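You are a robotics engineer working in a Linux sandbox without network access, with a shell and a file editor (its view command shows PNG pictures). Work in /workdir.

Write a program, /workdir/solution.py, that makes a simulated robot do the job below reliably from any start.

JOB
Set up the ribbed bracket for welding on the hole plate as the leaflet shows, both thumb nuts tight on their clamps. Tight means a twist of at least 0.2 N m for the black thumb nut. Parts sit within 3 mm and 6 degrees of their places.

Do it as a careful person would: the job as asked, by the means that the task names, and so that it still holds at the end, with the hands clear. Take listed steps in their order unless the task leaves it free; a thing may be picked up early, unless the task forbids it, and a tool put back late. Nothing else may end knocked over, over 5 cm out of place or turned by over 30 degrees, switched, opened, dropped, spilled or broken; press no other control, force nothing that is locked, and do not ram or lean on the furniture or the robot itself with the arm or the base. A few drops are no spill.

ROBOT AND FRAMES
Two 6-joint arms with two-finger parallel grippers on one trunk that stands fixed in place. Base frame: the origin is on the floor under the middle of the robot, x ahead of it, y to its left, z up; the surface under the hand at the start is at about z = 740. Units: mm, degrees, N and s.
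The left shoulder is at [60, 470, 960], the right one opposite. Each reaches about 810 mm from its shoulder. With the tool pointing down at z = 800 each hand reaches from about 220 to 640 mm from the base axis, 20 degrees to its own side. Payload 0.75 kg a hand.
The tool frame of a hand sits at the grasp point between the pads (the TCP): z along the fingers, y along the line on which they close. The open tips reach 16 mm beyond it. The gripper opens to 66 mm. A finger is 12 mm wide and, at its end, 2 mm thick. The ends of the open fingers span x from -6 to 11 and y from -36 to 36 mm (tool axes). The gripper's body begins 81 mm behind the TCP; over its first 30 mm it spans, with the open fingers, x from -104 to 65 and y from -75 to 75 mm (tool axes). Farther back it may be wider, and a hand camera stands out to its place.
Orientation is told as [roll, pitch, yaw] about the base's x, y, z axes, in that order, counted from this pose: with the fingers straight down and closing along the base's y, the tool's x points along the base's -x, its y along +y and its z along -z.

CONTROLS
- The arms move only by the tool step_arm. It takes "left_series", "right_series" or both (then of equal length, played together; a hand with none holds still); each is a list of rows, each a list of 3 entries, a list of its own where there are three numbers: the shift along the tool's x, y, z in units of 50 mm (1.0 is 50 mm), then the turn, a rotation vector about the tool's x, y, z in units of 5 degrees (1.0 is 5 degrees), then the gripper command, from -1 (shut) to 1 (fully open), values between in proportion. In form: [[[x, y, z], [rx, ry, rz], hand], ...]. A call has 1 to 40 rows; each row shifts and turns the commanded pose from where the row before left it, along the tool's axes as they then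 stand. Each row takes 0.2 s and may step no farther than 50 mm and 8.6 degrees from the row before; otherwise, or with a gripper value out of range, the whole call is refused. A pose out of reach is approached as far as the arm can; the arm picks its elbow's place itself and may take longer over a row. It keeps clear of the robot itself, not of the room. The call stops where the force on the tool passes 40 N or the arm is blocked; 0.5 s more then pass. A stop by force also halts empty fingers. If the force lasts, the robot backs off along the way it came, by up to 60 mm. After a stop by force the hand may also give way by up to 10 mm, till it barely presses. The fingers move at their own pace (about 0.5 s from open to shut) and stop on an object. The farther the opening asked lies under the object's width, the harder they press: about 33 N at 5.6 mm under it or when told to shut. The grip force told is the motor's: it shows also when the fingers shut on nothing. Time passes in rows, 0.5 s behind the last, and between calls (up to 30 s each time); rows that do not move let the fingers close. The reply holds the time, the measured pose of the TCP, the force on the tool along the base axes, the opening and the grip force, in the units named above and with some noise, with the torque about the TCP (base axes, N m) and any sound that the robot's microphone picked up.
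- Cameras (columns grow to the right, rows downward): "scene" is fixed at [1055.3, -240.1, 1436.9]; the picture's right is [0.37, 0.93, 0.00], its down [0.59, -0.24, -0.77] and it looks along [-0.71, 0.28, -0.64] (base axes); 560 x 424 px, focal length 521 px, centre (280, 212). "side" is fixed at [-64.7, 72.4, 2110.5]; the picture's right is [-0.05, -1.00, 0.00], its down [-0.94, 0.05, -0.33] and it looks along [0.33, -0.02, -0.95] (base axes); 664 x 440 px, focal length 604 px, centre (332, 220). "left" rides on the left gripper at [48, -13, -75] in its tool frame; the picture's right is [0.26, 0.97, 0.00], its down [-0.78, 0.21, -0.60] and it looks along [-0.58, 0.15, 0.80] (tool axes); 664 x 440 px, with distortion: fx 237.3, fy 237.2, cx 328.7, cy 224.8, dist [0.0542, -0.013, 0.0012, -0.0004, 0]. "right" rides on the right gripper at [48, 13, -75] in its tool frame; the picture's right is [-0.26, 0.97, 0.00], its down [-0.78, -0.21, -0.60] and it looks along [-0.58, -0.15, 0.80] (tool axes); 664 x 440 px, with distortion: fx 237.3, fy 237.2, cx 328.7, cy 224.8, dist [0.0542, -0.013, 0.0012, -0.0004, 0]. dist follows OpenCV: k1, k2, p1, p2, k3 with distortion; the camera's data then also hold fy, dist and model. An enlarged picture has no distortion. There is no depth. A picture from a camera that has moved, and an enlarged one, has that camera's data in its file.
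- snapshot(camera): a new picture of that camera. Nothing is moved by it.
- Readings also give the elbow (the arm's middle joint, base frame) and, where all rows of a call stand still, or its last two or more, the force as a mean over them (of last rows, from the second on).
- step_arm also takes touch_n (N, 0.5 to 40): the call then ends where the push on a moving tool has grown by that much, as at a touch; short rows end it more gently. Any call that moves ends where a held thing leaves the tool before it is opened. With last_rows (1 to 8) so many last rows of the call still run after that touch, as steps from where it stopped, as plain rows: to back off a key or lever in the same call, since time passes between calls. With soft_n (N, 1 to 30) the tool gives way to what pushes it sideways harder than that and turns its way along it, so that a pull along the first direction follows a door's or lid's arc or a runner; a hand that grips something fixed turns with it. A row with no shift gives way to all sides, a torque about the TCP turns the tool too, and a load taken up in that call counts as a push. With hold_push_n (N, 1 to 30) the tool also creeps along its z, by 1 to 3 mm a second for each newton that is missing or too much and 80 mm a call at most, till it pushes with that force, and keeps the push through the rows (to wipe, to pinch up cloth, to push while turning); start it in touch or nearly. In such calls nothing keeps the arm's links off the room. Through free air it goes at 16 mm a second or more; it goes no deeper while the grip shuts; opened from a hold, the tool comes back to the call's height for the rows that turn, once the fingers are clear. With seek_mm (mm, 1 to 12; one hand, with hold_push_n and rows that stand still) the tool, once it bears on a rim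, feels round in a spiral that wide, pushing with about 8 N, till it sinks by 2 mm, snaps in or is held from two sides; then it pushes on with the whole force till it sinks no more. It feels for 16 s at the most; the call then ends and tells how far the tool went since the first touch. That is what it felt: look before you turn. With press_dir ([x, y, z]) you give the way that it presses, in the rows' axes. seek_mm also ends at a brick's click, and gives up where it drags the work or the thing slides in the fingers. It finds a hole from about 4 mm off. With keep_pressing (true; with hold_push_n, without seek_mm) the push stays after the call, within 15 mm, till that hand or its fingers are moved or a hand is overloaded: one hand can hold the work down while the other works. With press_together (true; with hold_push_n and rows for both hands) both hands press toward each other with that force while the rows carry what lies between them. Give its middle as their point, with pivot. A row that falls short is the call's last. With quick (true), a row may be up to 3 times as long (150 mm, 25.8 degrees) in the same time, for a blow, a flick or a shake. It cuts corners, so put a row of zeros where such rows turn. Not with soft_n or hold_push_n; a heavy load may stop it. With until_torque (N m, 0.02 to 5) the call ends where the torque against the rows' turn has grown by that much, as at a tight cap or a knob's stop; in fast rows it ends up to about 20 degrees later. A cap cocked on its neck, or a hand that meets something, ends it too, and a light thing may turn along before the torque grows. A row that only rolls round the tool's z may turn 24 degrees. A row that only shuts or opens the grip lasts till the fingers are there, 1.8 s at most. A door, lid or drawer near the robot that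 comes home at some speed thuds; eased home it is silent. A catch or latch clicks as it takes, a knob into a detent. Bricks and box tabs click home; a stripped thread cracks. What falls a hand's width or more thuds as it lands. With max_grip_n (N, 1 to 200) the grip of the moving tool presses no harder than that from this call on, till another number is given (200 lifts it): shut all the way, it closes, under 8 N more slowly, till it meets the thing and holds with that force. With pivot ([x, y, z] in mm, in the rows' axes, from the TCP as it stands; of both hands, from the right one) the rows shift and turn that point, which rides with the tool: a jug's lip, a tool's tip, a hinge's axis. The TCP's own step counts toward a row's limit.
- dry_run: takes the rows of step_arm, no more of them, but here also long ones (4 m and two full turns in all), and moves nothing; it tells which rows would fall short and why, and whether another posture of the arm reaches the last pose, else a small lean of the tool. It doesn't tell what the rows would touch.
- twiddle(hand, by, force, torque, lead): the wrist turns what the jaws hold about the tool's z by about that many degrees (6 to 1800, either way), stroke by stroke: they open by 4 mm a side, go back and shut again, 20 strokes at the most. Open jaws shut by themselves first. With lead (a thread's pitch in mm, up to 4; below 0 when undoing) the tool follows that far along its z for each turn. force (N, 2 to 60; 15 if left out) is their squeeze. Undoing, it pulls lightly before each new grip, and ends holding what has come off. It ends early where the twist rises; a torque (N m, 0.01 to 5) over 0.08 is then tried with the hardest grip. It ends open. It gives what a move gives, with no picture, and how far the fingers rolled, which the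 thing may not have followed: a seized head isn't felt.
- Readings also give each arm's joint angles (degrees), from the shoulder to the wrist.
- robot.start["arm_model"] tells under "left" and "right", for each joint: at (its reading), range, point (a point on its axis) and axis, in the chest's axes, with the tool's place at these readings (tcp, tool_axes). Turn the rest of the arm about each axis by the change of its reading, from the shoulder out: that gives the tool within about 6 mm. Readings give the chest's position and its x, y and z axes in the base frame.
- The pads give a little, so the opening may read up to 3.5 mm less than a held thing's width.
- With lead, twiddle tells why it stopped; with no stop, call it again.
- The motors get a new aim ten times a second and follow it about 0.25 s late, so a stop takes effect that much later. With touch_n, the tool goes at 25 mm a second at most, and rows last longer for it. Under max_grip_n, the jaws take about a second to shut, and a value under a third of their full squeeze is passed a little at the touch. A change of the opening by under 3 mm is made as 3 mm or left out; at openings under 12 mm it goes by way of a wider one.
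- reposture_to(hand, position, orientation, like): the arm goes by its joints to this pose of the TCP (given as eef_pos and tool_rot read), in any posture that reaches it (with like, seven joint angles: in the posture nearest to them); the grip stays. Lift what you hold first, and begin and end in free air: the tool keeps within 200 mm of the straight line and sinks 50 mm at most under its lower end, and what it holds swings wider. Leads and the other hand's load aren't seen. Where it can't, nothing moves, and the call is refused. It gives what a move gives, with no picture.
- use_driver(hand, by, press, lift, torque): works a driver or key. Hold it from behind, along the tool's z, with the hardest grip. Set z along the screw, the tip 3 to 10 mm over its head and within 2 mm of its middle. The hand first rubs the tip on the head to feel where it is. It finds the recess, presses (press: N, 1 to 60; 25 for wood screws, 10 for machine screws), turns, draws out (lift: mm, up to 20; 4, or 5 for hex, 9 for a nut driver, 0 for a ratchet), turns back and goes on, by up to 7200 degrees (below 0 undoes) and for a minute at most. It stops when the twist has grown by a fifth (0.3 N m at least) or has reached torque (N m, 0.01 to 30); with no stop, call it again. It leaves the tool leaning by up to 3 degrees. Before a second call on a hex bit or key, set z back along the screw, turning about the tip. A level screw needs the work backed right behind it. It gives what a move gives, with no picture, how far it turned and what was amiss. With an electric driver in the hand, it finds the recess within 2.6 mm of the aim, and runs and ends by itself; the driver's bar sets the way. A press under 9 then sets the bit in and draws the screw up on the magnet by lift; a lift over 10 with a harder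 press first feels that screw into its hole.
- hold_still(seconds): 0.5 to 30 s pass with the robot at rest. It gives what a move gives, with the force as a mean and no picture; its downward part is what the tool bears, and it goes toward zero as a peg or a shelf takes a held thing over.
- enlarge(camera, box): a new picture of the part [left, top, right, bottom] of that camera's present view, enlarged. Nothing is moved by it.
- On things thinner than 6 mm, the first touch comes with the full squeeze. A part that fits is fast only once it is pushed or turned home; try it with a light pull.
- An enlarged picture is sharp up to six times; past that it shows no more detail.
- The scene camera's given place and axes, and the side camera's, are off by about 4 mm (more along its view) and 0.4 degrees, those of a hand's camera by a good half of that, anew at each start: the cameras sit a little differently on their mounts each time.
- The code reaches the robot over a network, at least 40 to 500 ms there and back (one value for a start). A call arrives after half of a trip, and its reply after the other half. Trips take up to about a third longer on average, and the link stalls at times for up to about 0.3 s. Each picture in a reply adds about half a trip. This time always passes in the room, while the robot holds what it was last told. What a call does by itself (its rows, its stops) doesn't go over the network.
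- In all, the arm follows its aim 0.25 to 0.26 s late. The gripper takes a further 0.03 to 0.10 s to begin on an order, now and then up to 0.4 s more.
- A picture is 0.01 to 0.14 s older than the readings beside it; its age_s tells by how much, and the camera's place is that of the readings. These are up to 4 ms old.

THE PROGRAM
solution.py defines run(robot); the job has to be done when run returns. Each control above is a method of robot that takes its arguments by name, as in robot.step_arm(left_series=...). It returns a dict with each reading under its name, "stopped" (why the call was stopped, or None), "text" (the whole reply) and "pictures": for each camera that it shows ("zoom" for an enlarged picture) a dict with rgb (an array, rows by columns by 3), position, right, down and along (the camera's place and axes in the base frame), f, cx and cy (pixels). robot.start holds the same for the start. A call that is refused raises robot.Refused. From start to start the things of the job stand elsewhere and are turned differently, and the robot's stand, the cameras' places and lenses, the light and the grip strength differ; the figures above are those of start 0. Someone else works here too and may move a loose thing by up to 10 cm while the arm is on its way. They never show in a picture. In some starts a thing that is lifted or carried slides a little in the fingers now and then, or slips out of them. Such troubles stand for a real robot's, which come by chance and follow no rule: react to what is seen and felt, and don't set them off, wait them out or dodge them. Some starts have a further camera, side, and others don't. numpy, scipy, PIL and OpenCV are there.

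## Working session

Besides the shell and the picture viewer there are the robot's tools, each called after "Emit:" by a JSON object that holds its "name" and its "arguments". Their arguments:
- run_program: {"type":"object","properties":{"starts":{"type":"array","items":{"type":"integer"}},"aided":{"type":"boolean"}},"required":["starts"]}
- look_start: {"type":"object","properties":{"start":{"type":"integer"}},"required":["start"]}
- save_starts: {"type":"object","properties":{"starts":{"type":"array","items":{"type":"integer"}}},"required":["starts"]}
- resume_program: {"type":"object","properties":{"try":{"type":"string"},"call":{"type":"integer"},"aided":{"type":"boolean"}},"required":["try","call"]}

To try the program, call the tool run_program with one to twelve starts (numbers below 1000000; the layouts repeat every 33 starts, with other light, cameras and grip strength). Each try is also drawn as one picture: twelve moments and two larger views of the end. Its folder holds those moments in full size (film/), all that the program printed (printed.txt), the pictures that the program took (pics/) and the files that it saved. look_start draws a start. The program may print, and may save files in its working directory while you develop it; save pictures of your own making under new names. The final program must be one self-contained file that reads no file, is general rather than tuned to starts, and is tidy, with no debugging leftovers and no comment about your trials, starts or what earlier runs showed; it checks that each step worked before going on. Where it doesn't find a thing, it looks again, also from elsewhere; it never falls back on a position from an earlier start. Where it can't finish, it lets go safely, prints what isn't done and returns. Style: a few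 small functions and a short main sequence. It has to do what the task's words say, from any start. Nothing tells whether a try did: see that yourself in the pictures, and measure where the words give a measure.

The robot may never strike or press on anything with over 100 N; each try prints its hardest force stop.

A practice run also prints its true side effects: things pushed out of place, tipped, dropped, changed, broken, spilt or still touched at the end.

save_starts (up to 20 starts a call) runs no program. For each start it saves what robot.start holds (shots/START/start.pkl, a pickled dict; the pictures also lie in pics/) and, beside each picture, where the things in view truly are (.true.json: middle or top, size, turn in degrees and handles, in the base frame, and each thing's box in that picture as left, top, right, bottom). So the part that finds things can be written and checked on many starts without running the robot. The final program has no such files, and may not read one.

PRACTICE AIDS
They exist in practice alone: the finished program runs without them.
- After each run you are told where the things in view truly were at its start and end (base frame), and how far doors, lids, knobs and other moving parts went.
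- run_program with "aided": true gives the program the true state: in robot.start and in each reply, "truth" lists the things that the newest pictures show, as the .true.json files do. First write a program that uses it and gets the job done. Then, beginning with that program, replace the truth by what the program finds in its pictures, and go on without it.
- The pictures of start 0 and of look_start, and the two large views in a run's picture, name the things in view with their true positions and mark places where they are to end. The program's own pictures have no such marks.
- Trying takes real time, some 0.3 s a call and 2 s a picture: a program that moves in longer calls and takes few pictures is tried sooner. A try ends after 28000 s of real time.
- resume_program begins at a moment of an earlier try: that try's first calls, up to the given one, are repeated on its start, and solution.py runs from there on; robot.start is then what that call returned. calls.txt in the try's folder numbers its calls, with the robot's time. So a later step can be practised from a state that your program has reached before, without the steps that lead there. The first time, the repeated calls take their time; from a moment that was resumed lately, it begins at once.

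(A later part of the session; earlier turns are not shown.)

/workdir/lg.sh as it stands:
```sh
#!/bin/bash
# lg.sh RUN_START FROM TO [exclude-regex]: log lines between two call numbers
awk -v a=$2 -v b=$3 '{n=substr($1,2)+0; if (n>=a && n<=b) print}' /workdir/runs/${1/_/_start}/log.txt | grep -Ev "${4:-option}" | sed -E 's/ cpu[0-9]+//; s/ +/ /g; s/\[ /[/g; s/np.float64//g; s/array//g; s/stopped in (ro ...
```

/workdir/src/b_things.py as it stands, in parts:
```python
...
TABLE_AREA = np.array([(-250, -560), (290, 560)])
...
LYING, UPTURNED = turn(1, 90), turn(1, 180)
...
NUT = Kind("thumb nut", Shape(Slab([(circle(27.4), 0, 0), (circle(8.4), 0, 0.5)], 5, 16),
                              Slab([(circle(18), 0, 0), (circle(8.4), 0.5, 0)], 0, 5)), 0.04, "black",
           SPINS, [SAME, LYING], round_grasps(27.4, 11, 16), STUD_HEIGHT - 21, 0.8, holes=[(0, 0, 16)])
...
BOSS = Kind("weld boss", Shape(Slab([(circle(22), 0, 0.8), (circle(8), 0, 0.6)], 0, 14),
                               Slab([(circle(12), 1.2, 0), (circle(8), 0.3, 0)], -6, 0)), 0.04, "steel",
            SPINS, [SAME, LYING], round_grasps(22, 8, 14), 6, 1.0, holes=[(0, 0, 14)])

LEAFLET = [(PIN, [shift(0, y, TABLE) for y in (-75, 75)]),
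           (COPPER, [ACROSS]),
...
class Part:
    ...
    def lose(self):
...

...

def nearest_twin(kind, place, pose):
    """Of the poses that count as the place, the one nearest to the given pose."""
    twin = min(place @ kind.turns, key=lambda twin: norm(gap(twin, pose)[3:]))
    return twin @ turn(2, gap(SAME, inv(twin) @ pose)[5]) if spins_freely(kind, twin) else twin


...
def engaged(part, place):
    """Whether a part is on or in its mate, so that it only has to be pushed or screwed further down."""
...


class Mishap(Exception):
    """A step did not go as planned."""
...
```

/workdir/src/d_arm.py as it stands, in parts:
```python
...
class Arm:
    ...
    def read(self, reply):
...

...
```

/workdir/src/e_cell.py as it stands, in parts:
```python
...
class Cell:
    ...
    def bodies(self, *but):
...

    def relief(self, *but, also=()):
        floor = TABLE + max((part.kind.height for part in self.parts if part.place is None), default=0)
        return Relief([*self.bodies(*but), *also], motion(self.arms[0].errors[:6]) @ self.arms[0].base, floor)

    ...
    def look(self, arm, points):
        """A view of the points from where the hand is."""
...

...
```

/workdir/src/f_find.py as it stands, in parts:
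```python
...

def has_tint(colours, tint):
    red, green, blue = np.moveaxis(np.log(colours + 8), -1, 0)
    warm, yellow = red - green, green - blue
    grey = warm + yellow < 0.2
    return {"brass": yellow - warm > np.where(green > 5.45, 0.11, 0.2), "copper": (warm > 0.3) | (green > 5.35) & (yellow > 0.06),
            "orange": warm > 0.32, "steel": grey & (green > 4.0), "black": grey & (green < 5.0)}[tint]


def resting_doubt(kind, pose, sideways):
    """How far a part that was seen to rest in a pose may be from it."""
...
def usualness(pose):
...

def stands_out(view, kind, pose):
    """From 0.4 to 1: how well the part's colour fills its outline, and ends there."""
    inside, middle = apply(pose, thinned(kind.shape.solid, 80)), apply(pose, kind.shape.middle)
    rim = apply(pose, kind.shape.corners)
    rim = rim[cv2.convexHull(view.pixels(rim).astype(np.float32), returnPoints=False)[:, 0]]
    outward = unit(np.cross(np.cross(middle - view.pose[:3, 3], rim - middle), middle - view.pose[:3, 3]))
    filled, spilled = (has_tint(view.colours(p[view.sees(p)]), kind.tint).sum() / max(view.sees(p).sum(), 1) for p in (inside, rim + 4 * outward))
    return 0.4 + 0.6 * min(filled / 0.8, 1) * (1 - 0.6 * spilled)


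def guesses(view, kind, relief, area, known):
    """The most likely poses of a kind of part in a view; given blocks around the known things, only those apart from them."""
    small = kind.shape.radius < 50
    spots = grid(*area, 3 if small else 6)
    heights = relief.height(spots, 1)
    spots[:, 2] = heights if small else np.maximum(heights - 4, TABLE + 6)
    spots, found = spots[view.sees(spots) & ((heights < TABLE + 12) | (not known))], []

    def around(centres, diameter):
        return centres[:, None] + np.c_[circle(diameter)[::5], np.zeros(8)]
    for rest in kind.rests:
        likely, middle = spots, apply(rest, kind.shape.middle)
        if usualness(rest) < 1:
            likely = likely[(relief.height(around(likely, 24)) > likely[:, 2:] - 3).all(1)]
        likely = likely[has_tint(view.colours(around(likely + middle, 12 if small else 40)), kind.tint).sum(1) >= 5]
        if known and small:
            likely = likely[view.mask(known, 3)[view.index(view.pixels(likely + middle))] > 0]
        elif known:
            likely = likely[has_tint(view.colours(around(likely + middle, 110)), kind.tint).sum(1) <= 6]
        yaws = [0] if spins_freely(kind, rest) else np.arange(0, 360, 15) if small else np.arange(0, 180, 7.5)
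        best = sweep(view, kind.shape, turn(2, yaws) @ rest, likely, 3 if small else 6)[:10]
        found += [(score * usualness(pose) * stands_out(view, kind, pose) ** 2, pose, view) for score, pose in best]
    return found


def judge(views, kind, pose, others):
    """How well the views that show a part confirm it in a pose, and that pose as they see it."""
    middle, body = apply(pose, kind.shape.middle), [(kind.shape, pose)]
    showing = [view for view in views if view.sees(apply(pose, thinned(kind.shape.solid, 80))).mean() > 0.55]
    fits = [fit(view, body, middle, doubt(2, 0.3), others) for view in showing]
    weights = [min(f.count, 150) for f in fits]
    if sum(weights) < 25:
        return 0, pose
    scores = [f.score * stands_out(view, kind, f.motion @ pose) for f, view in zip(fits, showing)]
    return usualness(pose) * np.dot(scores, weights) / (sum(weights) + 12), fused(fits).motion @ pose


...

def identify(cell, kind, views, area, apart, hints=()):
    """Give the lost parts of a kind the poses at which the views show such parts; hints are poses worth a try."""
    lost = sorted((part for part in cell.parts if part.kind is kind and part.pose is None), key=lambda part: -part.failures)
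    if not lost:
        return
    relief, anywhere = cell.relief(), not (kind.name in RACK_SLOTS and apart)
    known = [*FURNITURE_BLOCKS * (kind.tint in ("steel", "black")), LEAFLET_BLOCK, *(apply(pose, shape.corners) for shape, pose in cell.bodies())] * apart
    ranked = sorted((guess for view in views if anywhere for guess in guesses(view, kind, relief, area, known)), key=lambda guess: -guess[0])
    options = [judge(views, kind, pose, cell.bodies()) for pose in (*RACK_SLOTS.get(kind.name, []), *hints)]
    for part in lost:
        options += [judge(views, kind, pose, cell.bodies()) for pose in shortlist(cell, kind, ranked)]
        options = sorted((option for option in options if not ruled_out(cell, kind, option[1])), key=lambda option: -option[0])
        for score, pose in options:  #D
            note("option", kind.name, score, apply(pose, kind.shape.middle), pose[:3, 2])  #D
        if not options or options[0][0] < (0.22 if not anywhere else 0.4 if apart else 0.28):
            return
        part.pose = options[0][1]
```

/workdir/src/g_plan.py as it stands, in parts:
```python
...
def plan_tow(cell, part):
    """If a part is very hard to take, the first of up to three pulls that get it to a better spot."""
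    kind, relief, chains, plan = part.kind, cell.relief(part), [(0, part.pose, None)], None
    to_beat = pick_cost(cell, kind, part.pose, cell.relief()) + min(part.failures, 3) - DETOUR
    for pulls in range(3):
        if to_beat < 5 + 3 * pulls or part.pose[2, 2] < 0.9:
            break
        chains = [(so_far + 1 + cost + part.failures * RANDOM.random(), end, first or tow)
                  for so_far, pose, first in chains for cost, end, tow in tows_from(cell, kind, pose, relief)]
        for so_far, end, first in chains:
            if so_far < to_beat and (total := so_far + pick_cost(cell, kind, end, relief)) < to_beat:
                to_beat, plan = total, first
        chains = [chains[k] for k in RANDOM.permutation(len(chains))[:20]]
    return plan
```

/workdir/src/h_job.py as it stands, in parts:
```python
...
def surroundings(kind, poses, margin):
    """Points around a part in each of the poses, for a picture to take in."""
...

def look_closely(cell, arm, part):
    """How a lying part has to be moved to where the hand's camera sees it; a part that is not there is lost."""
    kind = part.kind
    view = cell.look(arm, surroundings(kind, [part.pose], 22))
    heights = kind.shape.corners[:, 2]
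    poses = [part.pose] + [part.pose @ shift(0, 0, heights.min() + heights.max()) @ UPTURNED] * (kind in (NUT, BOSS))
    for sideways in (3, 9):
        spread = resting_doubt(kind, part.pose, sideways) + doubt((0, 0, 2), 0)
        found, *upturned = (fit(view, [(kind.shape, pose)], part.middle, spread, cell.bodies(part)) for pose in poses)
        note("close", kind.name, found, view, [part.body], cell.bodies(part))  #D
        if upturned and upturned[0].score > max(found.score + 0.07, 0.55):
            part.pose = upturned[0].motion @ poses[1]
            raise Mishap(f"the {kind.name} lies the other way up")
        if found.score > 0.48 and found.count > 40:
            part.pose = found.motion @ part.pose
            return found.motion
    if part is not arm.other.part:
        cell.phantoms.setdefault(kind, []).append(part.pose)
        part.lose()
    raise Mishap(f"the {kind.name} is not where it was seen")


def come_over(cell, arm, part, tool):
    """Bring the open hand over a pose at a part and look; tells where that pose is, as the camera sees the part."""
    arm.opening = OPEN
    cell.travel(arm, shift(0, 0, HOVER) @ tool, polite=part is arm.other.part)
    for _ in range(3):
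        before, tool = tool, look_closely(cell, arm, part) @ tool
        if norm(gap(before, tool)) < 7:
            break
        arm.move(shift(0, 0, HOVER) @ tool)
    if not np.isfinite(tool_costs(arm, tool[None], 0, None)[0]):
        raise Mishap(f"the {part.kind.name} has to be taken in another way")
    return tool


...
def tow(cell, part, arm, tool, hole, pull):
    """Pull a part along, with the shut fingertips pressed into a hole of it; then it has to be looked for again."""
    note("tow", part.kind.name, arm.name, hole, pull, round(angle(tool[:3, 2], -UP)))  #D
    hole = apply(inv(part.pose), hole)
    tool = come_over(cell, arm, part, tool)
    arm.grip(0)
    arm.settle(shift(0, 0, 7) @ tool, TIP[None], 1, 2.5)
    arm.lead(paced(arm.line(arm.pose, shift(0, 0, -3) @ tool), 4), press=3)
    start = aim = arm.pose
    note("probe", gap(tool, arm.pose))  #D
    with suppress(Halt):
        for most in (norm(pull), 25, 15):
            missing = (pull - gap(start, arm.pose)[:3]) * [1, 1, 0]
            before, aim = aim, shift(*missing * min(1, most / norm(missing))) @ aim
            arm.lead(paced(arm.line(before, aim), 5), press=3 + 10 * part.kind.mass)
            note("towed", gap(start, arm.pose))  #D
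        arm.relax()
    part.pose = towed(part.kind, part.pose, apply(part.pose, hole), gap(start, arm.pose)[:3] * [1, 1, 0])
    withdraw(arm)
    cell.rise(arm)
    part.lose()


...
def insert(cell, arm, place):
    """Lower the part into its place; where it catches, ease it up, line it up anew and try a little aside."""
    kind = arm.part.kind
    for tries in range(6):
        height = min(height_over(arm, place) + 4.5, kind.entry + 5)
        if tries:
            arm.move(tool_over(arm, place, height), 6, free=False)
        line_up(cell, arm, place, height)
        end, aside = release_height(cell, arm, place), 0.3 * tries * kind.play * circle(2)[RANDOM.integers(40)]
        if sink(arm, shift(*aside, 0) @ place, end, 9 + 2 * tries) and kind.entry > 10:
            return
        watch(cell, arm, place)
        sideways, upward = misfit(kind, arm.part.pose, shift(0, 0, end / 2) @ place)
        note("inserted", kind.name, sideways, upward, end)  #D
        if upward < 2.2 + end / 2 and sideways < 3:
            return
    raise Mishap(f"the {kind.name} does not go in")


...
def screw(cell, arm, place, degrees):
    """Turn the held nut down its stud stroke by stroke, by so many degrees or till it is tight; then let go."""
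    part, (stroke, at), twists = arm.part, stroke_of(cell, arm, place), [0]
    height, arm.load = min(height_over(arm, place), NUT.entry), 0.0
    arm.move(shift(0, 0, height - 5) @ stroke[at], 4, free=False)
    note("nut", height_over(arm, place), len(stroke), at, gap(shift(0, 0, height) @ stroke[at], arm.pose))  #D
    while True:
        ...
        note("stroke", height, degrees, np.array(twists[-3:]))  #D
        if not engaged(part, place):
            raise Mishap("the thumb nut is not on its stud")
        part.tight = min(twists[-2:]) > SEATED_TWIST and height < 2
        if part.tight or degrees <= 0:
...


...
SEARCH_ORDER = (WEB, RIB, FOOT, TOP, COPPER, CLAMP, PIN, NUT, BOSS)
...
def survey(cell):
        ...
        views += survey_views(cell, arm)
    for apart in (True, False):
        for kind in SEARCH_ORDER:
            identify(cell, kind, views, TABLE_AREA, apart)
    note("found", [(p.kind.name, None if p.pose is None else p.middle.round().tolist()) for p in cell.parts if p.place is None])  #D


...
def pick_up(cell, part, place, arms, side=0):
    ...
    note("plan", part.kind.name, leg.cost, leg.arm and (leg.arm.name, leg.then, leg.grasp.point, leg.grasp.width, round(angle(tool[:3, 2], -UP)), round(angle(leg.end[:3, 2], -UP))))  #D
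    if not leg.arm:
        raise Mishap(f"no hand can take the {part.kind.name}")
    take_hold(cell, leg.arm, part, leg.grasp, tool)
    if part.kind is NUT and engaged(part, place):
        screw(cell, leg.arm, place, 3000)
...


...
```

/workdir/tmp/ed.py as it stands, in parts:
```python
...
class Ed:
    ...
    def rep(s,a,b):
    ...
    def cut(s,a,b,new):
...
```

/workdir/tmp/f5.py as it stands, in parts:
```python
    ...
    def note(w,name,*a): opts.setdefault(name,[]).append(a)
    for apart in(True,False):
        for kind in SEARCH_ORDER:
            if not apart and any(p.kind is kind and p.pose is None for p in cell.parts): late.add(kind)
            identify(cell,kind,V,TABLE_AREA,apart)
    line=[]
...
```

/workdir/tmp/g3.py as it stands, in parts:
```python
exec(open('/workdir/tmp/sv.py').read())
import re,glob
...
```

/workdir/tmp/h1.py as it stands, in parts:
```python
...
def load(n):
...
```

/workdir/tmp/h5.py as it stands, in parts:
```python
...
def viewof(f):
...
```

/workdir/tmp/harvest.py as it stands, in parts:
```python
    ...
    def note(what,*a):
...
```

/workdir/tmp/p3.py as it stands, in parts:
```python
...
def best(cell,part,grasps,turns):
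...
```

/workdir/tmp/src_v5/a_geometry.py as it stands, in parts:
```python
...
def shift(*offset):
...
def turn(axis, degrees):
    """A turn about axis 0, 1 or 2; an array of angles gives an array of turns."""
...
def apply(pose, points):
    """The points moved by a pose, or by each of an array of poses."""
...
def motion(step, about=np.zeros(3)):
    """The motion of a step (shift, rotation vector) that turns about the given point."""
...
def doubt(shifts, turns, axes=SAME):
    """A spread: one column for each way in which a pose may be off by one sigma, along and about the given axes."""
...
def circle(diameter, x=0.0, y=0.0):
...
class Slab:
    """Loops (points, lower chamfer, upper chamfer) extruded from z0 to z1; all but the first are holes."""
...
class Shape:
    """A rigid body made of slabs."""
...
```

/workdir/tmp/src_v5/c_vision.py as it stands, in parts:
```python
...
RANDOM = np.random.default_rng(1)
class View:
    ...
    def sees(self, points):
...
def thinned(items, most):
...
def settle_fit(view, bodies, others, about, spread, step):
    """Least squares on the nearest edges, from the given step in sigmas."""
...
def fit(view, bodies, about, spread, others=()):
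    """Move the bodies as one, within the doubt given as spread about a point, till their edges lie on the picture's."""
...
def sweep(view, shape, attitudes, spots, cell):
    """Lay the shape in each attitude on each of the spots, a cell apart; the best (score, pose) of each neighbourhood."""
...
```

```bash
cd /workdir; W=200 ./lg.sh 026_7 470 530 "option|register"; python3 tmp/q2.py 026_7 488 500 left
```

```text
[470 t1023] sink rib 0.00 -2.91 2.86 [0.19 0.47 -0.1 -0.17 -0.31 0.27]
[471 t1025] sink rib 0.00 -7.91 2.79 [0.59 0.28 -0.13 -0.26 -0.4 0.44]
[472 t1027] sink rib 0.00 -10.21 2.52 [0.79 0.1 -0.16 -0.45 -0.49 0.7 ]
[473 t1027] held rib #193 score 0.72 n160 [-0.19 -0.15 -0.3 0.55 -0.41 0.33]
[473 t1027] held rib #194 score 0.72 n156 [-0.01 -0.27 -0.97 0.62 -0.15 0.33]
[473 t1027] inserted rib 0.89 2.79 0.00
[475 t1029] held rib #196 score 0.74 n155 [-0.11 -0.1 0.01 0.28 0.66 0.02]
[475 t1029] held rib #197 score 0.74 n161 [0.34 -0.41 -2.28 0.43 -0.04 0.04]
[475 t1029] settle left 3 0.92 [-0.02 -0.65 -1.8 0.43 -1.14 0.09]
[476 t1029] held rib #199 score 0.74 n152 [-0.12 -0.12 -0.02 0.23 0.61 -0.03]
[476 t1029] held rib #200 score 0.74 n160 [-0.05 -0.14 -0.15 0.27 0.98 -0.07]
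[476 t1029] settle left 3 0.86 [-0.12 -0.53 -1.97 0.5 -1.08 0.15]
[477 t1033] sink rib 0.00 -1.39 2.85 [0.17 -0.01 0. -0.23 -0. 0.09]
[478 t1034] sink rib 0.00 -6.39 2.92 [0.98 -0.59 -0.06 -0.43 -0.19 0.14]
[479 t1036] sink rib 0.00 -11.39 2.82 [1.38 -1.06 -0.15 -0.63 -0.48 0.3 ]
[480 t1036] held rib #202 score 0.70 n163 [-0.14 -0.08 -0.1 0.65 0.65 0.24]
[480 t1036] held rib #203 score 0.71 n169 [0.14 -0.24 -1.1 0.76 0.91 0.2 ]
[480 t1036] inserted rib 0.42 2.70 0.00
[482 t1039] held rib #205 score 0.72 n160 [-0.07 -0.13 -0.19 0.26 0.77 0.05]
[482 t1039] held rib #206 score 0.74 n162 [0.47 -0.41 -2.22 0.42 1.05 -0.05]
[482 t1039] settle left 3 0.38 [-0.09 -0.3 0.16 0.47 -0.13 0.13]
[483 t1039] held rib #208 score 0.73 n165 [-0.03 -0.12 -0.17 0.25 0.94 -0. ]
[483 t1039] held rib #209 score 0.73 n160 [0.5 -0.42 -2.47 0.41 0.69 -0.07]
[483 t1039] settle left 3 0.40 [-0.16 -0.28 0.05 0.5 -0.25 0.17]
[484 t1042] sink rib 0.00 -3.00 2.56 [0.36 -0.34 -0.11 -0.32 -0.34 0.02]
[485 t1044] sink rib 0.00 -8.00 2.34 [0.46 -0.91 -0.2 -0.51 -0.62 0.28]
[486 t1046] sink rib 0.00 -13.00 2.26 [0.67 -1.31 -0.2 -0.7 -0.61 0.42]
[487 t1048] sink rib 0.00 -14.74 2.41 [0.86 -1.59 -0.26 -0.79 -0.8 0.7 ]
[488 t1048] held rib #211 score 0.69 n163 [-0.03 -0.17 -0.19 0.88 0.9 0.36]
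[488 t1048] held rib #212 score 0.67 n148 [0.47 -0.5 -2.12 0.87 0.81 0.41]
[488 t1048] inserted rib 1.00 2.67 0.00
[490 t1050] held rib #214 score 0.73 n155 [-0.03 -0.15 -0.07 0.33 1.44 0. ]
[490 t1050] held rib #215 score 0.74 n168 [0.66 -0.51 -2.8 0.52 1.19 -0.09]
[490 t1050] settle left 3 0.56 [-0.05 -0.44 -0.42 0.51 -0.23 0.43]
[491 t1050] held rib #217 score 0.72 n160 [0.05 -0.15 -0.32 0.3 1.19 -0. ]
[491 t1050] held rib #218 score 0.75 n165 [0.45 -0.37 -1.73 0.43 1.4 -0.05]
[491 t1050] settle left 3 0.59 [-0.27 -0.41 -0.31 0.55 0.06 0.42]
[492 t1054] sink rib 0.00 -2.91 2.27 [-0.12 1.01 -0.11 -0.16 -0.33 0.2 ]
[493 t1055] sink rib 0.00 -7.91 2.22 [0.28 0.61 -0.07 -0.24 -0.21 0.76]
[494 t1057] sink rib 0.00 -12.91 2.17 [0.16 0.45 -0.23 -0.44 -0.7 0.83]
[495 t1060] STOPPED step_arm row 7 40N
[496 t1061] sink rib 0.00 -16.83 1.97 [0.37 -0.45 -0.22 -0.54 -0.69 0.99]
[497 t1061] held rib #220 score 0.68 n155 [-0.24 -0.17 0.38 1.27 0.89 0.74]
[497 t1061] held rib #221 score 0.69 n165 [0.27 -0.42 -1.59 1.45 0.59 0.72]
[497 t1061] inserted rib 2.25 3.16 0.00
[497 t1061] CAUGHT the rib does not go in
[502 t1068] confirm rib #223 score 0.71 n256 [0.21 -0.24 0.03 -0.79 0.08 1.46]
[502 t1068] confirmed rib [1.29 0.1 ] <[58, 356, 5] y0.0 t0> <[58, 312, 5] y0.0 t0> <[58, 268, 5] y0.0 t0> <[1, -49, 34] y-178.0 t1>
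[502 t1068] CHECKPOINT rib call 502
[502 t1068] plan rib 0.84 ('left', 'fit', ([13., 0., 39.]), 4, 15, 15)
[506 t1077] close rib #224 score 0.67 n276 [0.19 -1.37 -1.04 -0.19 0.07 -0.03]
[506 t1077] settle left 3 6.09 [0.98 -2.61 -24.34 -0.09 -0.01 0.24]
[507 t1080] settle left 2 0.51 [0.6 0.48 0.09 -0.13 -0.02 -0.06]
[507 t1080] settle left 3 15.21 [0.6 0.48 -22.82 -0.13 -0.02 -0.06]
[508 t1082] settle left 2 0.66 [-0.77 0.63 0.33 -0.16 -0.02 -0.24]
[509 t1083] gripped left 3.10 4 [0.67 -0.33 -0.54 0.17 0.01 0.15]
[511 t1085] held rib #225 score 0.64 n186 [0.5 0.13 0.01 -0. -0.24 -0.01]
[511 t1085] held rib #226 score 0.64 n190 [0.46 0.16 -0.12 -0.02 -0.27 -0. ]
[511 t1085] leg rib 0.22 fit
[513 t1093] held rib #228 score 0.71 n169 [-0.53 0.15 0.2 -0.4 0.04 0.02]
[513 t1093] held rib #229 score 0.72 n178 [-0.66 0.23 0.73 -0.46 -0.18 0.05]
[513 t1093] settle left 3 4.07 [-0.58 0.24 -9.98 0.39 0.23 -0.28]
[514 t1095] settle left 2 0.67 [-0.61 0.02 1.56 0.1 0.06 -0.01]
[515 t1095] held rib #231 score 0.71 n191 [-0.52 0.15 0.24 -0.4 -0.1 -0.08]
[515 t1095] held rib #232 score 0.72 n174 [-0.67 0.21 0.61 -0.45 -0.26 -0.07]
[515 t1095] settle left 3 0.89 [-0.66 0.21 1.5 0.15 0.16 0.08]
[516 t1098] sink rib 0.00 43.55 44.11 [-0.22 0.2 -0.02 -0.14 -0.06 0.07]
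[517 t1099] sink rib 0.00 33.55 33.17 [-0.09 0.13 0.01 -0.13 0.03 0.01]
[518 t1101] sink rib 0.00 23.55 23.99 [0.03 0.07 -0.03 -0.13 -0.08 0.06]
[519 t1103] sink rib 0.00 13.55 14.32 [0.57 -0.28 -0.06 -0.22 -0.18 0.18]
[520 t1105] sink rib 0.00 3.55 4.37 [0.39 0.24 -0.03 -0.11 -0.09 0.24]
[521 t1106] sink rib 0.00 -3.00 -0.21 [0.6 -0.23 -0.06 -0.11 -0.19 0.16]
[526 t1112] confirm rib #234 score 0.71 n244 [0.39 0.2 -0.14 -0.02 0.08 0.31]
[526 t1112] confirmed rib [0.56 0.18] <[58, 356, 5] y0.0 t0> <[58, 312, 5] y0.0 t0> <[1, -16, 34] y-180.0 t0> <[1, -49, 34] y-178.0 t0>
[526 t1112] CHECKPOINT rib call 526
[526 t1112] plan rib 0.82 ('left', 'fit', ([13., 0., 39.]), 4, 14, 15)
[528 t1119] close rib #235 score 0.49 n278 [-1.04 0.23 -0.15 -0.2 0. 0.24]
[528 t1119] settle left 3 6.53 [-1.26 0.37 -26.15 -0.33 0.08 0.36]
[529 t1122] settle left 2 0.36 [-0.49 -0.29 1.31 -0.2 -0.23 -0.1 ]
[529 t1122] settle left 3 14.55 [-0.49 -0.29 -21.79 -0.2 -0.23 -0.1 ]
[530 t1124] settle left 2 0.25 [-0.18 -0.36 -0.15 -0.15 -0.23 -0.32]
489 step_arm 4 q [-55.8 -30.9  50.6  16.6  62.8 120.6] pos [424.  24. 825.] F [0.7, -1.3, -8.1] w 3.1 
492 step_arm 5 q [-56.1 -30.1  50.1  17.3  62.9 119.5] pos [424.  23. 820.] F [-13.3, 17.9, 7.6] w 3.1 
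493 step_arm 5 q [-56.1 -29.9  49.6  17.1  63.3 119.1] pos [424.  23. 820.] F [-18.2, 25.4, 13.9] w 3.1 
494 step_arm 6 q [-56.2 -30.1  50.2  17.6  62.6 118.6] pos [424.  22. 820.] F [-7.6, 7.0, 21.4] w 3.1 
495 step_arm 7 q [-56.2 -30.   50.   17.7  62.8 118. ] pos [424.  22. 820.] F [-0.9, 0.7, 1.7] w 3.1 stopped in row 7 (
496 step_arm 5 q [-56.2 -29.9  49.9  17.6  62.7 118.4] pos [424.  22. 820.] F [-16.3, 20.7, 26.0] w 3.2 
498 step_arm 1 q [-56.2 -30.   50.   17.4  62.6 118.4] pos [424.  22. 820.] F [6.4, -10.5, 4.1] w 3.2 
499 step_arm 1 q [-56.2 -30.   50.   17.5  62.5 118.6] pos [424.  22. 820.] F [4.7, -6.3, 0.5] w 17.3 
500 step_arm 6 q [-56.2 -32.9  47.   16.8  68.4 120.5] pos [425.  22. 862.] F [3.4, -4.1, -8.3] w 17.3 
```

```bash
cd /workdir; export OMP_NUM_THREADS=1; rm -rf tmp/src_v6; cp -r src tmp/src_v6; cat tmp/ed.py; python3 - <<'E'
import sys; sys.path.insert(0,'/workdir/tmp')
from ed import Ed
f=Ed('f')
f.rep('''        best = sweep(view, kind.shape, turn(2, yaws) @ rest, likely, 3 if small else 6)[:10]
        found += [(score * usualness(pose) * stands_out(view, kind, pose) ** 2, pose, view) for score, pose in best]
''','''        best = [option for option in sweep(view, kind.shape, turn(2, yaws) @ rest, likely, 3 if small else 6) if shows(view, kind, option[1])]
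        found += [(score * usualness(pose) * stands_out(view, kind, pose) ** 2, pose, view) for score, pose in best[:10]]
''')
f.rep('''def stands_out(view''','''def shows(view, kind, pose):
    return view.sees(apply(pose, thinned(kind.shape.solid, 80))).mean() > 0.55


def stands_out(view''')
f.rep('''[view for view in views if view.sees(apply(pose, thinned(kind.shape.solid, 80))).mean() > 0.55]''','''[view for view in views if shows(view, kind, pose)]''')
f.rep('''def identify(cell, kind, views, area, apart, hints=()):''','''def identify(cell, kind, views, area, apart, least, hints=()):''')
f.rep('''(0.22 if not anywhere else 0.4 if apart else 0.28)''','''(least if anywhere else 0.22)''')
f.rep('''def has_tint(''','''PASSES = (True, 0.53), (True, 0.4), (False, 0.28)  # whether a part has to lie apart from known things, and the score it needs


def has_tint(''')
h=Ed('h')
h.rep('''    for apart in (True, False):
        for kind in SEARCH_ORDER:
            identify(cell, kind, views, TABLE_AREA, apart)
''','''    for (apart, least), kind in itertools.product(PASSES, SEARCH_ORDER):
        identify(cell, kind, views, TABLE_AREA, apart, least)
''')
h.rep('''        for apart in (True, False):
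            identify(cell, part.kind, views, area[[2, 0], :2], apart, [pose''','''        for apart, least in PASSES[1:]:
            identify(cell, part.kind, views, area[[2, 0], :2], apart, least, [pose''')
h.cut('def look_closely','def come_over','''def check_way_up(view, part, score, others):
    """Make sure that a nut or a boss, seen with this score, does not look better turned over."""
    pose = turned_over(part.kind, part.pose)
    found = fit(view, [(part.kind.shape, pose)], part.middle, resting_doubt(part.kind, pose, 1.5), others)
    note("turned over", part.kind.name, score, found.score)  #D
    if found.score > score + 0.07:
        part.pose = found.motion @ pose
        raise Mishap(f"the {part.kind.name} lies the other way up")


def look_closely(cell, arm, part):
    """How a lying part has to be moved to where the hand's camera sees it; a part that is not there is lost."""
    kind, others = part.kind, cell.bodies(part)
    view = cell.look(arm, surroundings(kind, [part.pose], 22))
    for sideways in (3, 9):
        found = fit(view, [part.body], part.middle, resting_doubt(kind, part.pose, sideways) + doubt((0, 0, 2), 0), others)
        note("close", kind.name, found, view, [part.body], others)  #D
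        if found.score > 0.48 and found.count > 40:
            part.pose = found.motion @ part.pose
            if kind in WAISTS:
                check_way_up(view, part, found.score, others)
            return found.motion
    if part is not arm.other.part:
        cell.rule_out(part)
    raise Mishap(f"the {kind.name} is not where it was seen")


''')
h.rep('''    if not leg.arm:
        raise Mishap(f"no hand can take''','''    if not leg.arm:
        if len(arms) > 1 and not engaged(part, place):
            cell.rule_out(part)
        raise Mishap(f"no hand can take''')
h.rep('''        if not engaged(part, place):
            raise Mishap("the thumb nut is not on its stud")
''','''        if height < -3:
            part.pose = turned_over(NUT, part.pose)
        if not engaged(part, place):
            raise Mishap("the thumb nut is not properly on its stud")
''')
h.rep('press=3 + 10 * part.kind.mass','press=3 + 22 * part.kind.mass')
h.rep('if upward < 2.2 + end / 2 and','if upward < 2.2 + end / 2 + tries * kind.entry / 100 and')
e=Ed('e')
e.rep('''    def relief(self''','''    def rule_out(self, part):
        """Give up the belief that a part lies where it was seen."""
        self.phantoms.setdefault(part.kind, []).append(part.pose)
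        part.lose()

    def relief(self''')
b=Ed('b')
b.rep('''LEAFLET = [''','''WAISTS = {NUT: 10.5, BOSS: 7.0}  # the height of the middle of the wide part

LEAFLET = [''')
b.rep('''def nearest_twin(''','''def turned_over(kind, pose):
    """A nut or a boss with its wide part in the same spot, and its collar on the other side."""
    return pose @ shift(0, 0, 2 * WAISTS[kind]) @ UPTURNED


def nearest_twin(''')
g=Ed('g')
g.rep('(so_far + 1 + cost + part.failures * RANDOM.random(), end','(so_far + cost + (2 + part.failures) * RANDOM.random(), end')
E
grep -n "def engaged" -A4 src/b_things.py; python3 tmp/harvest.py 026_14 & python3 tmp/harvest.py 026_10; wait; ls runs/*/fits.pkl
```

```text
"""Small helper for editing the sources."""
class Ed:
    def __init__(s,name):
        import glob
        s.p=glob.glob(f'/workdir/src/{name}*')[0]; s.s=open(s.p).read()
    def rep(s,a,b):
        assert s.s.count(a)==1,(s.s.count(a),a)
        s.s=s.s.replace(a,b); s.save(); return s
    def cut(s,a,b,new):
        assert s.s.count(a)==1,(s.s.count(a),a)
        i=s.s.index(a); j=s.s.index(b,i+1) if b else len(s.s)
        s.s=s.s[:i]+new+s.s[j:]; s.save(); return s
    def save(s): open(s.p,'w').write(s.s)
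253:def engaged(part, place):
254-    """Whether a part is on or in its mate, so that it only has to be pushed or screwed further down."""
255-    sideways, upward = (np.inf, np.inf) if place is None else misfit(part.kind, part.pose, place)
256-    return sideways < 4 and upward < part.kind.entry + (3 if part.kind is NUT else -6)
257-
026_10 630 631 171
026_14 884 885 206
runs/024_start12/fits.pkl
runs/024_start17/fits.pkl
runs/024_start4/fits.pkl
runs/024_start5/fits.pkl
runs/024_start6/fits.pkl
runs/024_start7/fits.pkl
runs/024_start8/fits.pkl
runs/024_start9/fits.pkl
runs/025_start0/fits.pkl
runs/025_start1/fits.pkl
runs/025_start11/fits.pkl
runs/025_start13/fits.pkl
runs/025_start14/fits.pkl
runs/025_start15/fits.pkl
runs/025_start16/fits.pkl
runs/025_start2/fits.pkl
runs/025_start3/fits.pkl
runs/026_start10/fits.pkl
runs/026_start14/fits.pkl
```

```bash
cd /workdir; export OMP_NUM_THREADS=1; cat > tmp/g4.py <<'E'
exec(open('/workdir/tmp/h5.py').read().split("if __name__")[0])
for n in sys.argv[1:]:
    out=[]
    for f in load(n):
        k=f['kind']
        if f['what']=='close' and k in WAISTS and f['score']>.45:
            V=viewof(f); sp=resting_doubt(k,f['prior'],3)+doubt((0,0,2),0); mid=apply(f['prior'],k.shape.middle)
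            a=fit(V,[(k.shape,f['prior'])],mid,sp,others(f)); p=turned_over(k,a.motion@f['prior'])
            b=fit(V,[(k.shape,p)],mid,resting_doubt(k,p,1.5),others(f))
            out.append(f"{f['n']}{k.name[-4:]} t{f['tt']} {a.score:.2f}>{b.score:.2f}"+" FLIP"*int(b.score>a.score+.07))
    print(n,' | '.join(out))
E
python3 tmp/g4.py $(ls runs/*/fits.pkl | sed -E 's/runs.(...)_start([0-9]+).*/\1_\2/') > tmp/g4.out &
sed -i 's/for apart in(True,False):/for apart,least in PASSES:/; s/identify(cell,kind,V,TABLE_AREA,apart)/identify(cell,kind,V,TABLE_AREA,apart,least)/; s/if not apart and any/if least<.5 and any/' tmp/f5.py
python3 tmp/f5.py 026_7 026_11 026_1 026_14 026_4 026_5 026_6 026_8 026_10; wait; cat tmp/g4.out
```

```text
026_7 44s web .37/.00 rib .33/.00 foot .68/.45 top .74/.41 copp .72/.00 clam .67/.26 pin* .52/.00 nut .68/.35 boss* .46/.33
026_11 43s web .37/.00 rib .41/.00 foot .65/.49 top .71/.47 copp .79/.00 clam .75/.33 pin .77/.22 nut .69/.35 boss* .43/.29
026_1 36s web .41/.00 rib .35/.00 foot .76/.50 top .69/.46 copp .69/.19 clam .68/.23 pin .69/.22 nut .74/.28 boss* .45/.29
026_14 30s web .33/.00 rib .46/.00 foot .75/.40 top .75/.44 copp .80/.47 clam .70/.33 pin .74/.18 nut .75/.26 boss .57/.25
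026_4 32s web .37/.00 rib .41/.00 foot .74/.55 top .79/.41 copp .75/.00 clam .71/.29 pin .77/.23 nut .72/.39 boss .58/.31
026_5 29s web .38/.00 rib .37/.00 foot .65/.40 top .64/.44 copp .72/.27 clam .67/.21 pin .72/.17 nut .68/.33 boss .54/.29
026_6 34s web .40/.00 rib .40/.00 foot .69/.35 top .70/.42 copp .78/.21 clam .72/.39 pin .71/.23 nut .69/.43 boss .56/.31
026_8 50s web .39/.00 rib .41/.00 foot .81/.45 top .75/.45 copp .62/.17 clam .69/.27 pin .66/.23 nut .67/.31 boss* .45/.25
026_10 38s web .42/.00 rib .44/.00 foot .73/.40 top .75/.50 copp .76/.32 clam .76/.29 pin .79/.21 nut .72/.32 boss* .52/.34Traceback (most recent call last):
  File "/workdir/tmp/g4.py", line 1, in <module>
    exec(open('/workdir/tmp/h5.py').read().split("if __name__")[0])
    ~~~~^^^^^^^^^^^^^^^^^^^^^^^^^^^^^^^^^^^^^^^^^^^^^^^^^^^^^^^^^^^
  File "<string>", line 1
    exec(open('/workdir/tmp/h1.py').read().split("
                                                 ^
SyntaxError: unterminated string literal (detected at line 1)
```

```bash
cd /workdir; export OMP_NUM_THREADS=1; sed -i "1s/.*/exec(open('\/workdir\/tmp\/h5.py').read().rsplit('if __name__',1)[0])/" tmp/g4.py
(python3 tmp/g4.py $(ls runs/*/fits.pkl | sed -E 's/runs.(...)_start([0-9]+).*/\1_\2/') > tmp/g4.out; timeout 450 python3 tmp/f5.py 1 > tmp/f5b.out ) & timeout 560 python3 tmp/f5.py 0; wait; cat tmp/f5b.out tmp/g4.out
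```

```text
025_0 33s web .41/.00 rib .41/.00 foot .70/.36 top .65/.35 copp .74/.29 clam .60/.24 pin .64/.19 nut .69/.37 boss* .38/.27
025_2 23s web .40/.00 rib .45/.00 foot .76/.44 top .80/.46 copp .80/.19 clam .71/.31 pin .71/.18 nut .72/.33 boss .54/.32
025_11 31s web .39/.00 rib .48/.00 foot .66/.51 top .62/.42 copp .75/.19 clam .74/.25 pin .77/.18 nut .68/.40 boss* .46/.37
025_14 25s web .47/.00 rib .41/.00 foot .77/.51 top .72/.42 copp .77/.32 clam .68/.31 pin .71/.30 nut .67/.25 boss .59/.27
025_16 21s web .44/.00 rib .42/.00 foot .73/.50 top .74/.43 copp .77/.40 clam .70/.23 pin* BAD[(.7, 3.62, 1.0), 'LOST']/.27 nut .66/.19 boss .54/.25
024_17 21s web .41/.00 rib .42/.00 foot .73/.45 top .69/.34 copp .80/.00 clam .73/.28 pin .67/.00 nut .67/.33 boss .56/.30
024_5 23s web .42/.00 rib .43/.00 foot .72/.41 top .69/.43 copp .75/.24 clam .65/.24 pin .57/.00 nut .69/.29 boss* .51/.30
024_7 27s web .37/.00 rib .40/.00 foot .70/.53 top .72/.40 copp .77/.27 clam* .57/.21 pin* .48/.21 nut .65/.33 boss* .50/.32
024_9 27s web .39/.00 rib .41/.00 foot .70/.42 top .74/.38 copp .72/.27 clam .69/.32 pin .71/.27 nut .72/.41 boss* .51/.29
023_18 25s web .40/.00 rib .41/.00 foot .73/.44 top .72/.40 copp .75/.23 clam .64/.41 pin .64/.29 nut .68/.34 boss* .52/.33
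018_1 24s web .42/.00 rib .43/.00 foot .68/.39 top .71/.36 copp .78/.00 clam .68/.25 pin .64/.28 nut .72/.25 boss* .42/.26
023_3 26s web .35/.00 rib .35/.00 foot .67/.43 top .58/.42 copp .61/.20 clam .68/.35 pin .60/.23 nut .58/.30 boss* .50/.22
023_16 23s web .44/.00 rib .41/.00 foot .74/.44 top .73/.34 copp .73/.40 clam .72/.27 pin .54/.18 nut .65/.35 boss* .52/.30
025_1 27s web .39/.00 rib .37/.00 foot .71/.49 top .68/.52 copp .68/.00 clam .62/.26 pin .66/.20 nut .64/.40 boss* .42/.26
025_3 25s web .38/.00 rib .36/.00 foot .64/.47 top .65/.40 copp .66/.25 clam .68/.37 pin .60/.23 nut .59/.37 boss* .45/.39
025_13 29s web .45/.00 rib .40/.00 foot .67/.51 top .71/.46 copp .73/.25 clam .69/.29 pin .65/.21 nut .68/.27 boss* .48/.28
025_15 29s web .42/.00 rib .40/.00 foot .75/.39 top .71/.42 copp .75/.28 clam .72/.28 pin .66/.29 nut .67/.32 boss* .50/.28
024_12 23s web .42/.00 rib .42/.00 foot .73/.49 top .75/.40 copp .69/.21 clam .69/.25 pin .68/.16 nut .61/.34 boss* .47/.30
024_4 24s web .38/.00 rib .42/.00 foot .71/.39 top .73/.43 copp .76/.20 clam .65/.24 pin .65/.17 nut* BAD[(.73, 1.44, 1.0), (.4, 335.75, -.21)]/.40 boss .54/.36
024_6 24s web .42/.00 rib .46/.00 foot .70/.47 top .71/.35 copp .75/.21 clam .73/.23 pin .72/.25 nut .66/.41 boss .56/.31
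024_8 27s web .38/.00 rib BAD[(.47, 1.47, 1.0), (.46, 2.29, 1.0), (.41, .3, 1.0), (.38, 1.64, 1.0)]/.00 foot .70/.44 top .74/.42 copp .72/.21 clam .67/.24 pin .61/.36 nut .67/.33 boss* .47/.26
023_10 28s web .48/.00 rib .39/.00 foot .72/.39 top .69/.47 copp .76/.16 clam .63/.23 pin .77/.28 nut .70/.32 boss* .53/.31
018_0 22s web .36/.00 rib .38/.00 foot .65/.42 top .71/.42 copp .71/.26 clam .65/.33 pin .56/.25 nut .70/.29 boss* .44/.24
018_14 18s web .47/.00 rib .44/.00 foot .79/.38 top .77/.44 copp .75/.41 clam .74/.30 pin .60/.19 nut .68/.32 boss .57/.19
023_5 24s web .40/.00 rib .43/.00 foot .72/.41 top .68/.42 copp .77/.25 clam .61/.24 pin .56/.16 nut .68/.34 boss* .49/.30
024_12 131 nut t0 0.61>0.48 | 150 nut t0 0.74>0.49 | 151 nut t0 0.64>0.49 | 154 nut t0 0.59>0.46 | 163 nut t0 0.73>0.53
024_17 
024_4 
024_5 
024_6 84 nut t0 0.63>0.43 | 106 nut t0 0.66>0.52 | 124 nut t0 0.70>0.53 | 127 nut t0 0.71>0.52
024_7 
024_8 88 nut t0 0.71>0.50 | 134 nut t0 0.61>0.43 | 154 nut t0 0.68>0.51 | 159 nut t0 0.48>0.35 | 164 nut t0 0.52>0.40 | 169 nut t0 0.54>0.38
024_9 82 nut t0 0.71>0.51 | 102 nut t0 0.71>0.52 | 105 nut t0 0.64>0.42 | 108 nut t0 0.63>0.45
025_0 85 nut t0 0.63>0.44 | 98 nut t0 0.67>0.48 | 119 nut t0 0.61>0.42 | 130 nut t0 0.57>0.46 | 219boss t0 0.34>0.33 | 220boss t0 0.31>0.21
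025_1 16 nut t0 0.73>0.41 | 85 nut t0 0.70>0.49 | 88 nut t0 0.71>0.48
025_11 
025_13 84 nut t0 0.65>0.42 | 99 nut t0 0.72>0.52 | 134 nut t0 0.68>0.48 | 145 nut t0 0.56>0.46 | 241boss t0 0.83>0.57 | 255boss t0 0.71>0.54
025_14 99 nut t0 0.71>0.43 | 114 nut t0 0.72>0.49 | 161 nut t0 0.68>0.52 | 174 nut t0 0.73>0.54
025_15 16 nut t0 0.71>0.51 | 112 nut t0 0.68>0.51 | 125 nut t0 0.64>0.49 | 150 nut t0 0.65>0.50 | 163 nut t0 0.57>0.45 | 278boss t0 0.76>0.54 | 301boss t0 0.80>0.58
025_16 141 nut t0 0.68>0.51 | 154 nut t0 0.69>0.51 | 179 nut t0 0.68>0.46 | 182 nut t0 0.65>0.47 | 195 nut t0 0.67>0.50 | 280boss t0 0.84>0.60 | 294boss t0 0.70>0.52
025_2 16 nut t0 0.71>0.53 | 88 nut t0 0.68>0.46 | 101 nut t0 0.67>0.50 | 126 nut t0 0.70>0.48 | 141 nut t0 0.73>0.52 | 293boss t0 0.87>0.60 | 316boss t0 0.83>0.60
025_3 91 nut t0 0.70>0.50 | 104 nut t0 0.67>0.49 | 125 nut t0 0.73>0.51 | 138 nut t0 0.60>0.42 | 235boss t0 0.77>0.56 | 251boss t0 0.81>0.57
026_10 82 nut t0 0.69>0.53 | 95 nut t0 0.70>0.53 | 116 nut t0 0.71>0.51 | 129 nut t0 0.59>0.46 | 223boss t90 0.71>0.55 | 226boss t90 0.78>0.39 | 240boss t0 0.88>0.61
026_14 107 nut t0 0.74>0.46 | 110 nut t180 0.62>0.59 | 127 nut t180 0.64>0.66 | 148 nut t0 0.71>0.54 | 161 nut t0 0.72>0.53 | 284boss t0 0.86>0.62 | 298boss t0 0.81>0.59
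```

```bash
cd /workdir; export OMP_NUM_THREADS=1; cat src/a_geometry.py | sed -n 95,213p; cat > tmp/g5.py <<'E'
exec(open('/workdir/tmp/h5.py').read().rsplit('if __name__',1)[0])
COL={NUT:Shape(Slab([(circle(18),0,0),(circle(8.4),0,0.5)],16,21)),BOSS:Shape(Slab([(circle(12),0,1.2),(circle(8),0,.3)],14,20))}
for n in sys.argv[1:]:
    out=[]
    for f in load(n):
        k=f['kind']
        if f['what']=='close' and k in WAISTS and f['score']>.45:
            V=viewof(f); p=f['pose']
            b=settle_fit(V,[(COL[k],p)],others(f),f['c'],doubt(.3,.3),np.zeros(6))
            out.append(f"{f['n']}{k.name[-4:]} t{f['tt']} {f['score']:.2f}>{b.score:.2f}")
    print(n,' | '.join(out))
E
python3 tmp/g5.py $(ls runs/*/fits.pkl | sed -E 's/runs.(...)_start([0-9]+).*/\1_\2/')
```

```text
    return np.c_[x + diameter / 2 * np.cos(a), y + diameter / 2 * np.sin(a)]


def side_normals(loop):
    along = unit(np.roll(loop, -1, 0) - loop)
    return np.c_[along[:, 1], -along[:, 0], np.zeros(len(loop))]


def inset(loop, by):
    after = side_normals(loop)[:, :2]
    before = np.roll(after, 1, 0)
    return loop - by * (after + before) / (1 + (after * before).sum(1, keepdims=True))


class Slab:
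    """Loops (points, lower chamfer, upper chamfer) extruded from z0 to z1; all but the first are holes."""
    CELL, RIM = 0.2, 8.0

    def __init__(self, loops, z0, z1, place=SAME):
        self.loops = [(p if i == 0 else p[::-1], lo, hi) for i, (p, lo, hi) in enumerate(loops)]
        self.z0, self.z1, self.place = z0, z1, place
        self.low, self.high = np.r_[loops[0][0].min(0), z0], np.r_[loops[0][0].max(0), z1]
        self.fields = [self.field([inset(p, (lo, 0, hi)[k]) for p, lo, hi in self.loops]) for k in range(3)]

    def field(self, loops):
        size = np.ceil((self.high - self.low + 2 * self.RIM)[:2] / self.CELL).astype(int) + 1
        solid = np.zeros(size[::-1], np.uint8)
        corners = [np.round((p - self.low[:2] + self.RIM) / self.CELL * 16).astype(np.int32) for p in loops]
        cv2.fillPoly(solid, corners, 1, shift=4)
        return (cv2.distanceTransform(1 - solid, cv2.DIST_L2, 5) - cv2.distanceTransform(solid, cv2.DIST_L2, 5)) * self.CELL

    def distance(self, points):
        """Signed distance of points given in the slab's own frame."""
        flat = points[..., :2] - self.low[:2] + self.RIM
        near = np.clip(flat, 0, (np.array(self.fields[0].shape[::-1]) - 1) * self.CELL)
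        col, row = np.moveaxis(np.round(near / self.CELL).astype(int), -1, 0)
        lower, middle, upper = (f[row, col] for f in self.fields)
        under, over = self.z0 - points[..., 2], points[..., 2] - self.z1
        return np.maximum.reduce([middle + norm(flat - near, axis=-1), under, over,
                                  (lower + under) * 0.707, (upper + over) * 0.707])

    def hides(self, points, eye):
        """Which of the points it hides from the eye (both in its own frame)."""
        rays = eye - points + 1e-9
        a, b = (self.low - points) / rays, (self.high - points) / rays
        enter, leave = np.minimum(a, b).max(1).clip(0), np.maximum(a, b).min(1).clip(None, 1)
        hidden = enter < leave
        share = enter[hidden, None] + (leave - enter)[hidden, None] * np.linspace(0.12, 0.995, 14) ** 2
        hidden[hidden] = (self.distance(points[hidden, None] + share[..., None] * rays[hidden, None]) < -0.05).any(1)
        return hidden

    def solid(self):
        """Points that fill it, 2 mm apart at most."""
        axes = [np.linspace(lo + 0.2, hi - 0.2, int((hi - lo) / 2) + 2) for lo, hi in zip(self.low, self.high)]
        points = np.stack(np.meshgrid(*axes), -1).reshape(-1, 3)
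        return apply(self.place, points[self.distance(points) < 0.4])

    def edges(self, spacing):
        """Samples of its edges, as rows of: point, tangent, the two faces' normals, 1 for a crease."""
        rows = []
        for loop, lo, hi in self.loops:
            walls = side_normals(loop)
            for z, chamfer, cap in ((self.z0, lo, -UP), (self.z1, hi, UP)):
                caps, bevels = np.tile(cap, (len(loop), 1)), unit(walls + cap)
                rims = [(0, 0, walls, caps)] if not chamfer else [(chamfer, 0, bevels, caps), (0, chamfer, walls, bevels)]
                for inward, back, first, second in rims:
                    rows.append(rim_samples(inset(loop, inward), z - cap[2] * back, first, second, spacing))
            height = self.z1 - hi - self.z0 - lo
            count = max(1, round(height / spacing))
            for z in self.z0 + lo + height * (np.arange(count) + 0.5) / count:
                before = np.roll(walls, 1, 0)
                rows.append(np.c_[loop, np.full(len(loop), z), np.tile(UP, (len(loop), 1)), walls, before,
                                  (walls * before).sum(1) < 0.85])
        rows = np.vstack(rows)
        axes = [rows[:, k:k + 3] @ self.place[:3, :3].T for k in (3, 6, 9)]
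        return np.c_[apply(self.place, rows[:, :3]), *axes, rows[:, 12]]


def rim_samples(loop, z, first, second, spacing):
    sides = np.roll(loop, -1, 0) - loop
    lengths = norm(sides, axis=1)
    ends = np.cumsum(lengths)
    count = max(12, round(ends[-1] / spacing))
    at = (np.arange(count) + 0.37) * ends[-1] / count
    k = np.searchsorted(ends, at)
    points = loop[k] + unit(sides[k]) * (at - ends[k] + lengths[k])[:, None]
    return np.c_[points, np.full(count, z), unit(sides[k]), np.zeros(count), first[k], second[k], np.ones(count)]


class Shape:
    """A rigid body made of slabs."""

    def __init__(self, *slabs, spacing=1.2):
        self.slabs = slabs
        self.edges = np.vstack([slab.edges(spacing) for slab in slabs])
        self.solid = np.vstack([slab.solid() for slab in slabs])
        self.corners = self.edges[ConvexHull(self.edges[:, :3]).vertices, :3]
        self.middle = self.solid.mean(0)
        self.radius = norm(self.corners - self.middle, axis=1).max()

    def distance(self, points):
        return np.min([slab.distance(apply(inv(slab.place), points)) for slab in self.slabs], axis=0)

    def hides(self, pose, points, eye):
        backs = [inv(pose @ slab.place) for slab in self.slabs]
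        return np.any([slab.hides(apply(b, points), apply(b, eye)) for slab, b in zip(self.slabs, backs)], axis=0)


def hull_points(corners, spacing):
    """Points that cover the surface of the corners' convex hull."""
    points = [corners]
    for a, b, c in corners[ConvexHull(corners).simplices]:
        count = int(norm([a - b, b - c, c - a], axis=1).max() / spacing) + 1
        shares = np.array([(i, j) for i in range(count + 1) for j in range(count + 1 - i)]) / count
        points.append(a + shares @ [b - a, c - a])
    points = np.vstack(points)
    return points[np.unique(np.round(points / spacing), axis=0, return_index=True)[1]]


024_12 131 nut t0 0.62>0.20 | 150 nut t0 0.71>0.16 | 151 nut t0 0.57>0.18 | 154 nut t0 0.57>0.17 | 163 nut t0 0.70>0.16
024_17 
024_4 
024_5 
024_6 84 nut t0 0.60>0.11 | 106 nut t0 0.70>0.26 | 124 nut t0 0.66>0.25 | 127 nut t0 0.66>0.21
024_7 
024_8 88 nut t0 0.71>0.10 | 134 nut t0 0.59>0.10 | 154 nut t0 0.65>0.12 | 159 nut t0 0.50>0.16 | 164 nut t0 0.51>0.13 | 169 nut t0 0.55>0.15
024_9 82 nut t0 0.70>0.12 | 102 nut t0 0.63>0.12 | 105 nut t0 0.57>0.05 | 108 nut t0 0.66>0.13
025_0 85 nut t0 0.57>0.12 | 98 nut t0 0.61>0.07 | 119 nut t0 0.57>0.09 | 130 nut t0 0.51>0.16 | 219boss t0 0.51>0.29 | 220boss t0 0.47>0.26
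025_1 16 nut t0 0.69>0.06 | 85 nut t0 0.67>0.08 | 88 nut t0 0.68>0.12
025_11 
025_13 84 nut t0 0.62>0.07 | 99 nut t0 0.68>0.14 | 134 nut t0 0.64>0.07 | 145 nut t0 0.54>0.12 | 241boss t0 0.77>0.05 | 255boss t0 0.66>0.14
025_14 99 nut t0 0.68>0.08 | 114 nut t0 0.70>0.06 | 161 nut t0 0.63>0.15 | 174 nut t0 0.67>0.12
025_15 16 nut t0 0.69>0.19 | 112 nut t0 0.66>0.17 | 125 nut t0 0.61>0.12 | 150 nut t0 0.61>0.21 | 163 nut t0 0.54>0.18 | 278boss t0 0.69>0.09 | 301boss t0 0.75>0.08
025_16 141 nut t0 0.64>0.14 | 154 nut t0 0.61>0.10 | 179 nut t0 0.67>0.10 | 182 nut t0 0.64>0.14 | 195 nut t0 0.61>0.11 | 280boss t0 0.79>0.10 | 294boss t0 0.63>0.13
025_2 16 nut t0 0.68>0.14 | 88 nut t0 0.65>0.15 | 101 nut t0 0.64>0.12 | 126 nut t0 0.65>0.11 | 141 nut t0 0.69>0.09 | 293boss t0 0.84>0.08 | 316boss t0 0.78>0.10
025_3 91 nut t0 0.66>0.12 | 104 nut t0 0.60>0.10 | 125 nut t0 0.69>0.12 | 138 nut t0 0.55>0.09 | 235boss t0 0.69>0.07 | 251boss t0 0.74>0.06
026_10 82 nut t0 0.70>0.20 | 95 nut t0 0.70>0.14 | 116 nut t0 0.71>0.18 | 129 nut t0 0.58>0.16 | 223boss t90 0.71>0.32 | 226boss t90 0.78>0.11 | 240boss t0 0.88>0.08
026_14 107 nut t0 0.74>0.06 | 110 nut t180 0.58>0.44 | 127 nut t180 0.64>0.43 | 148 nut t0 0.70>0.22 | 161 nut t0 0.72>0.12 | 284boss t0 0.86>0.08 | 298boss t0 0.81>0.08
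```

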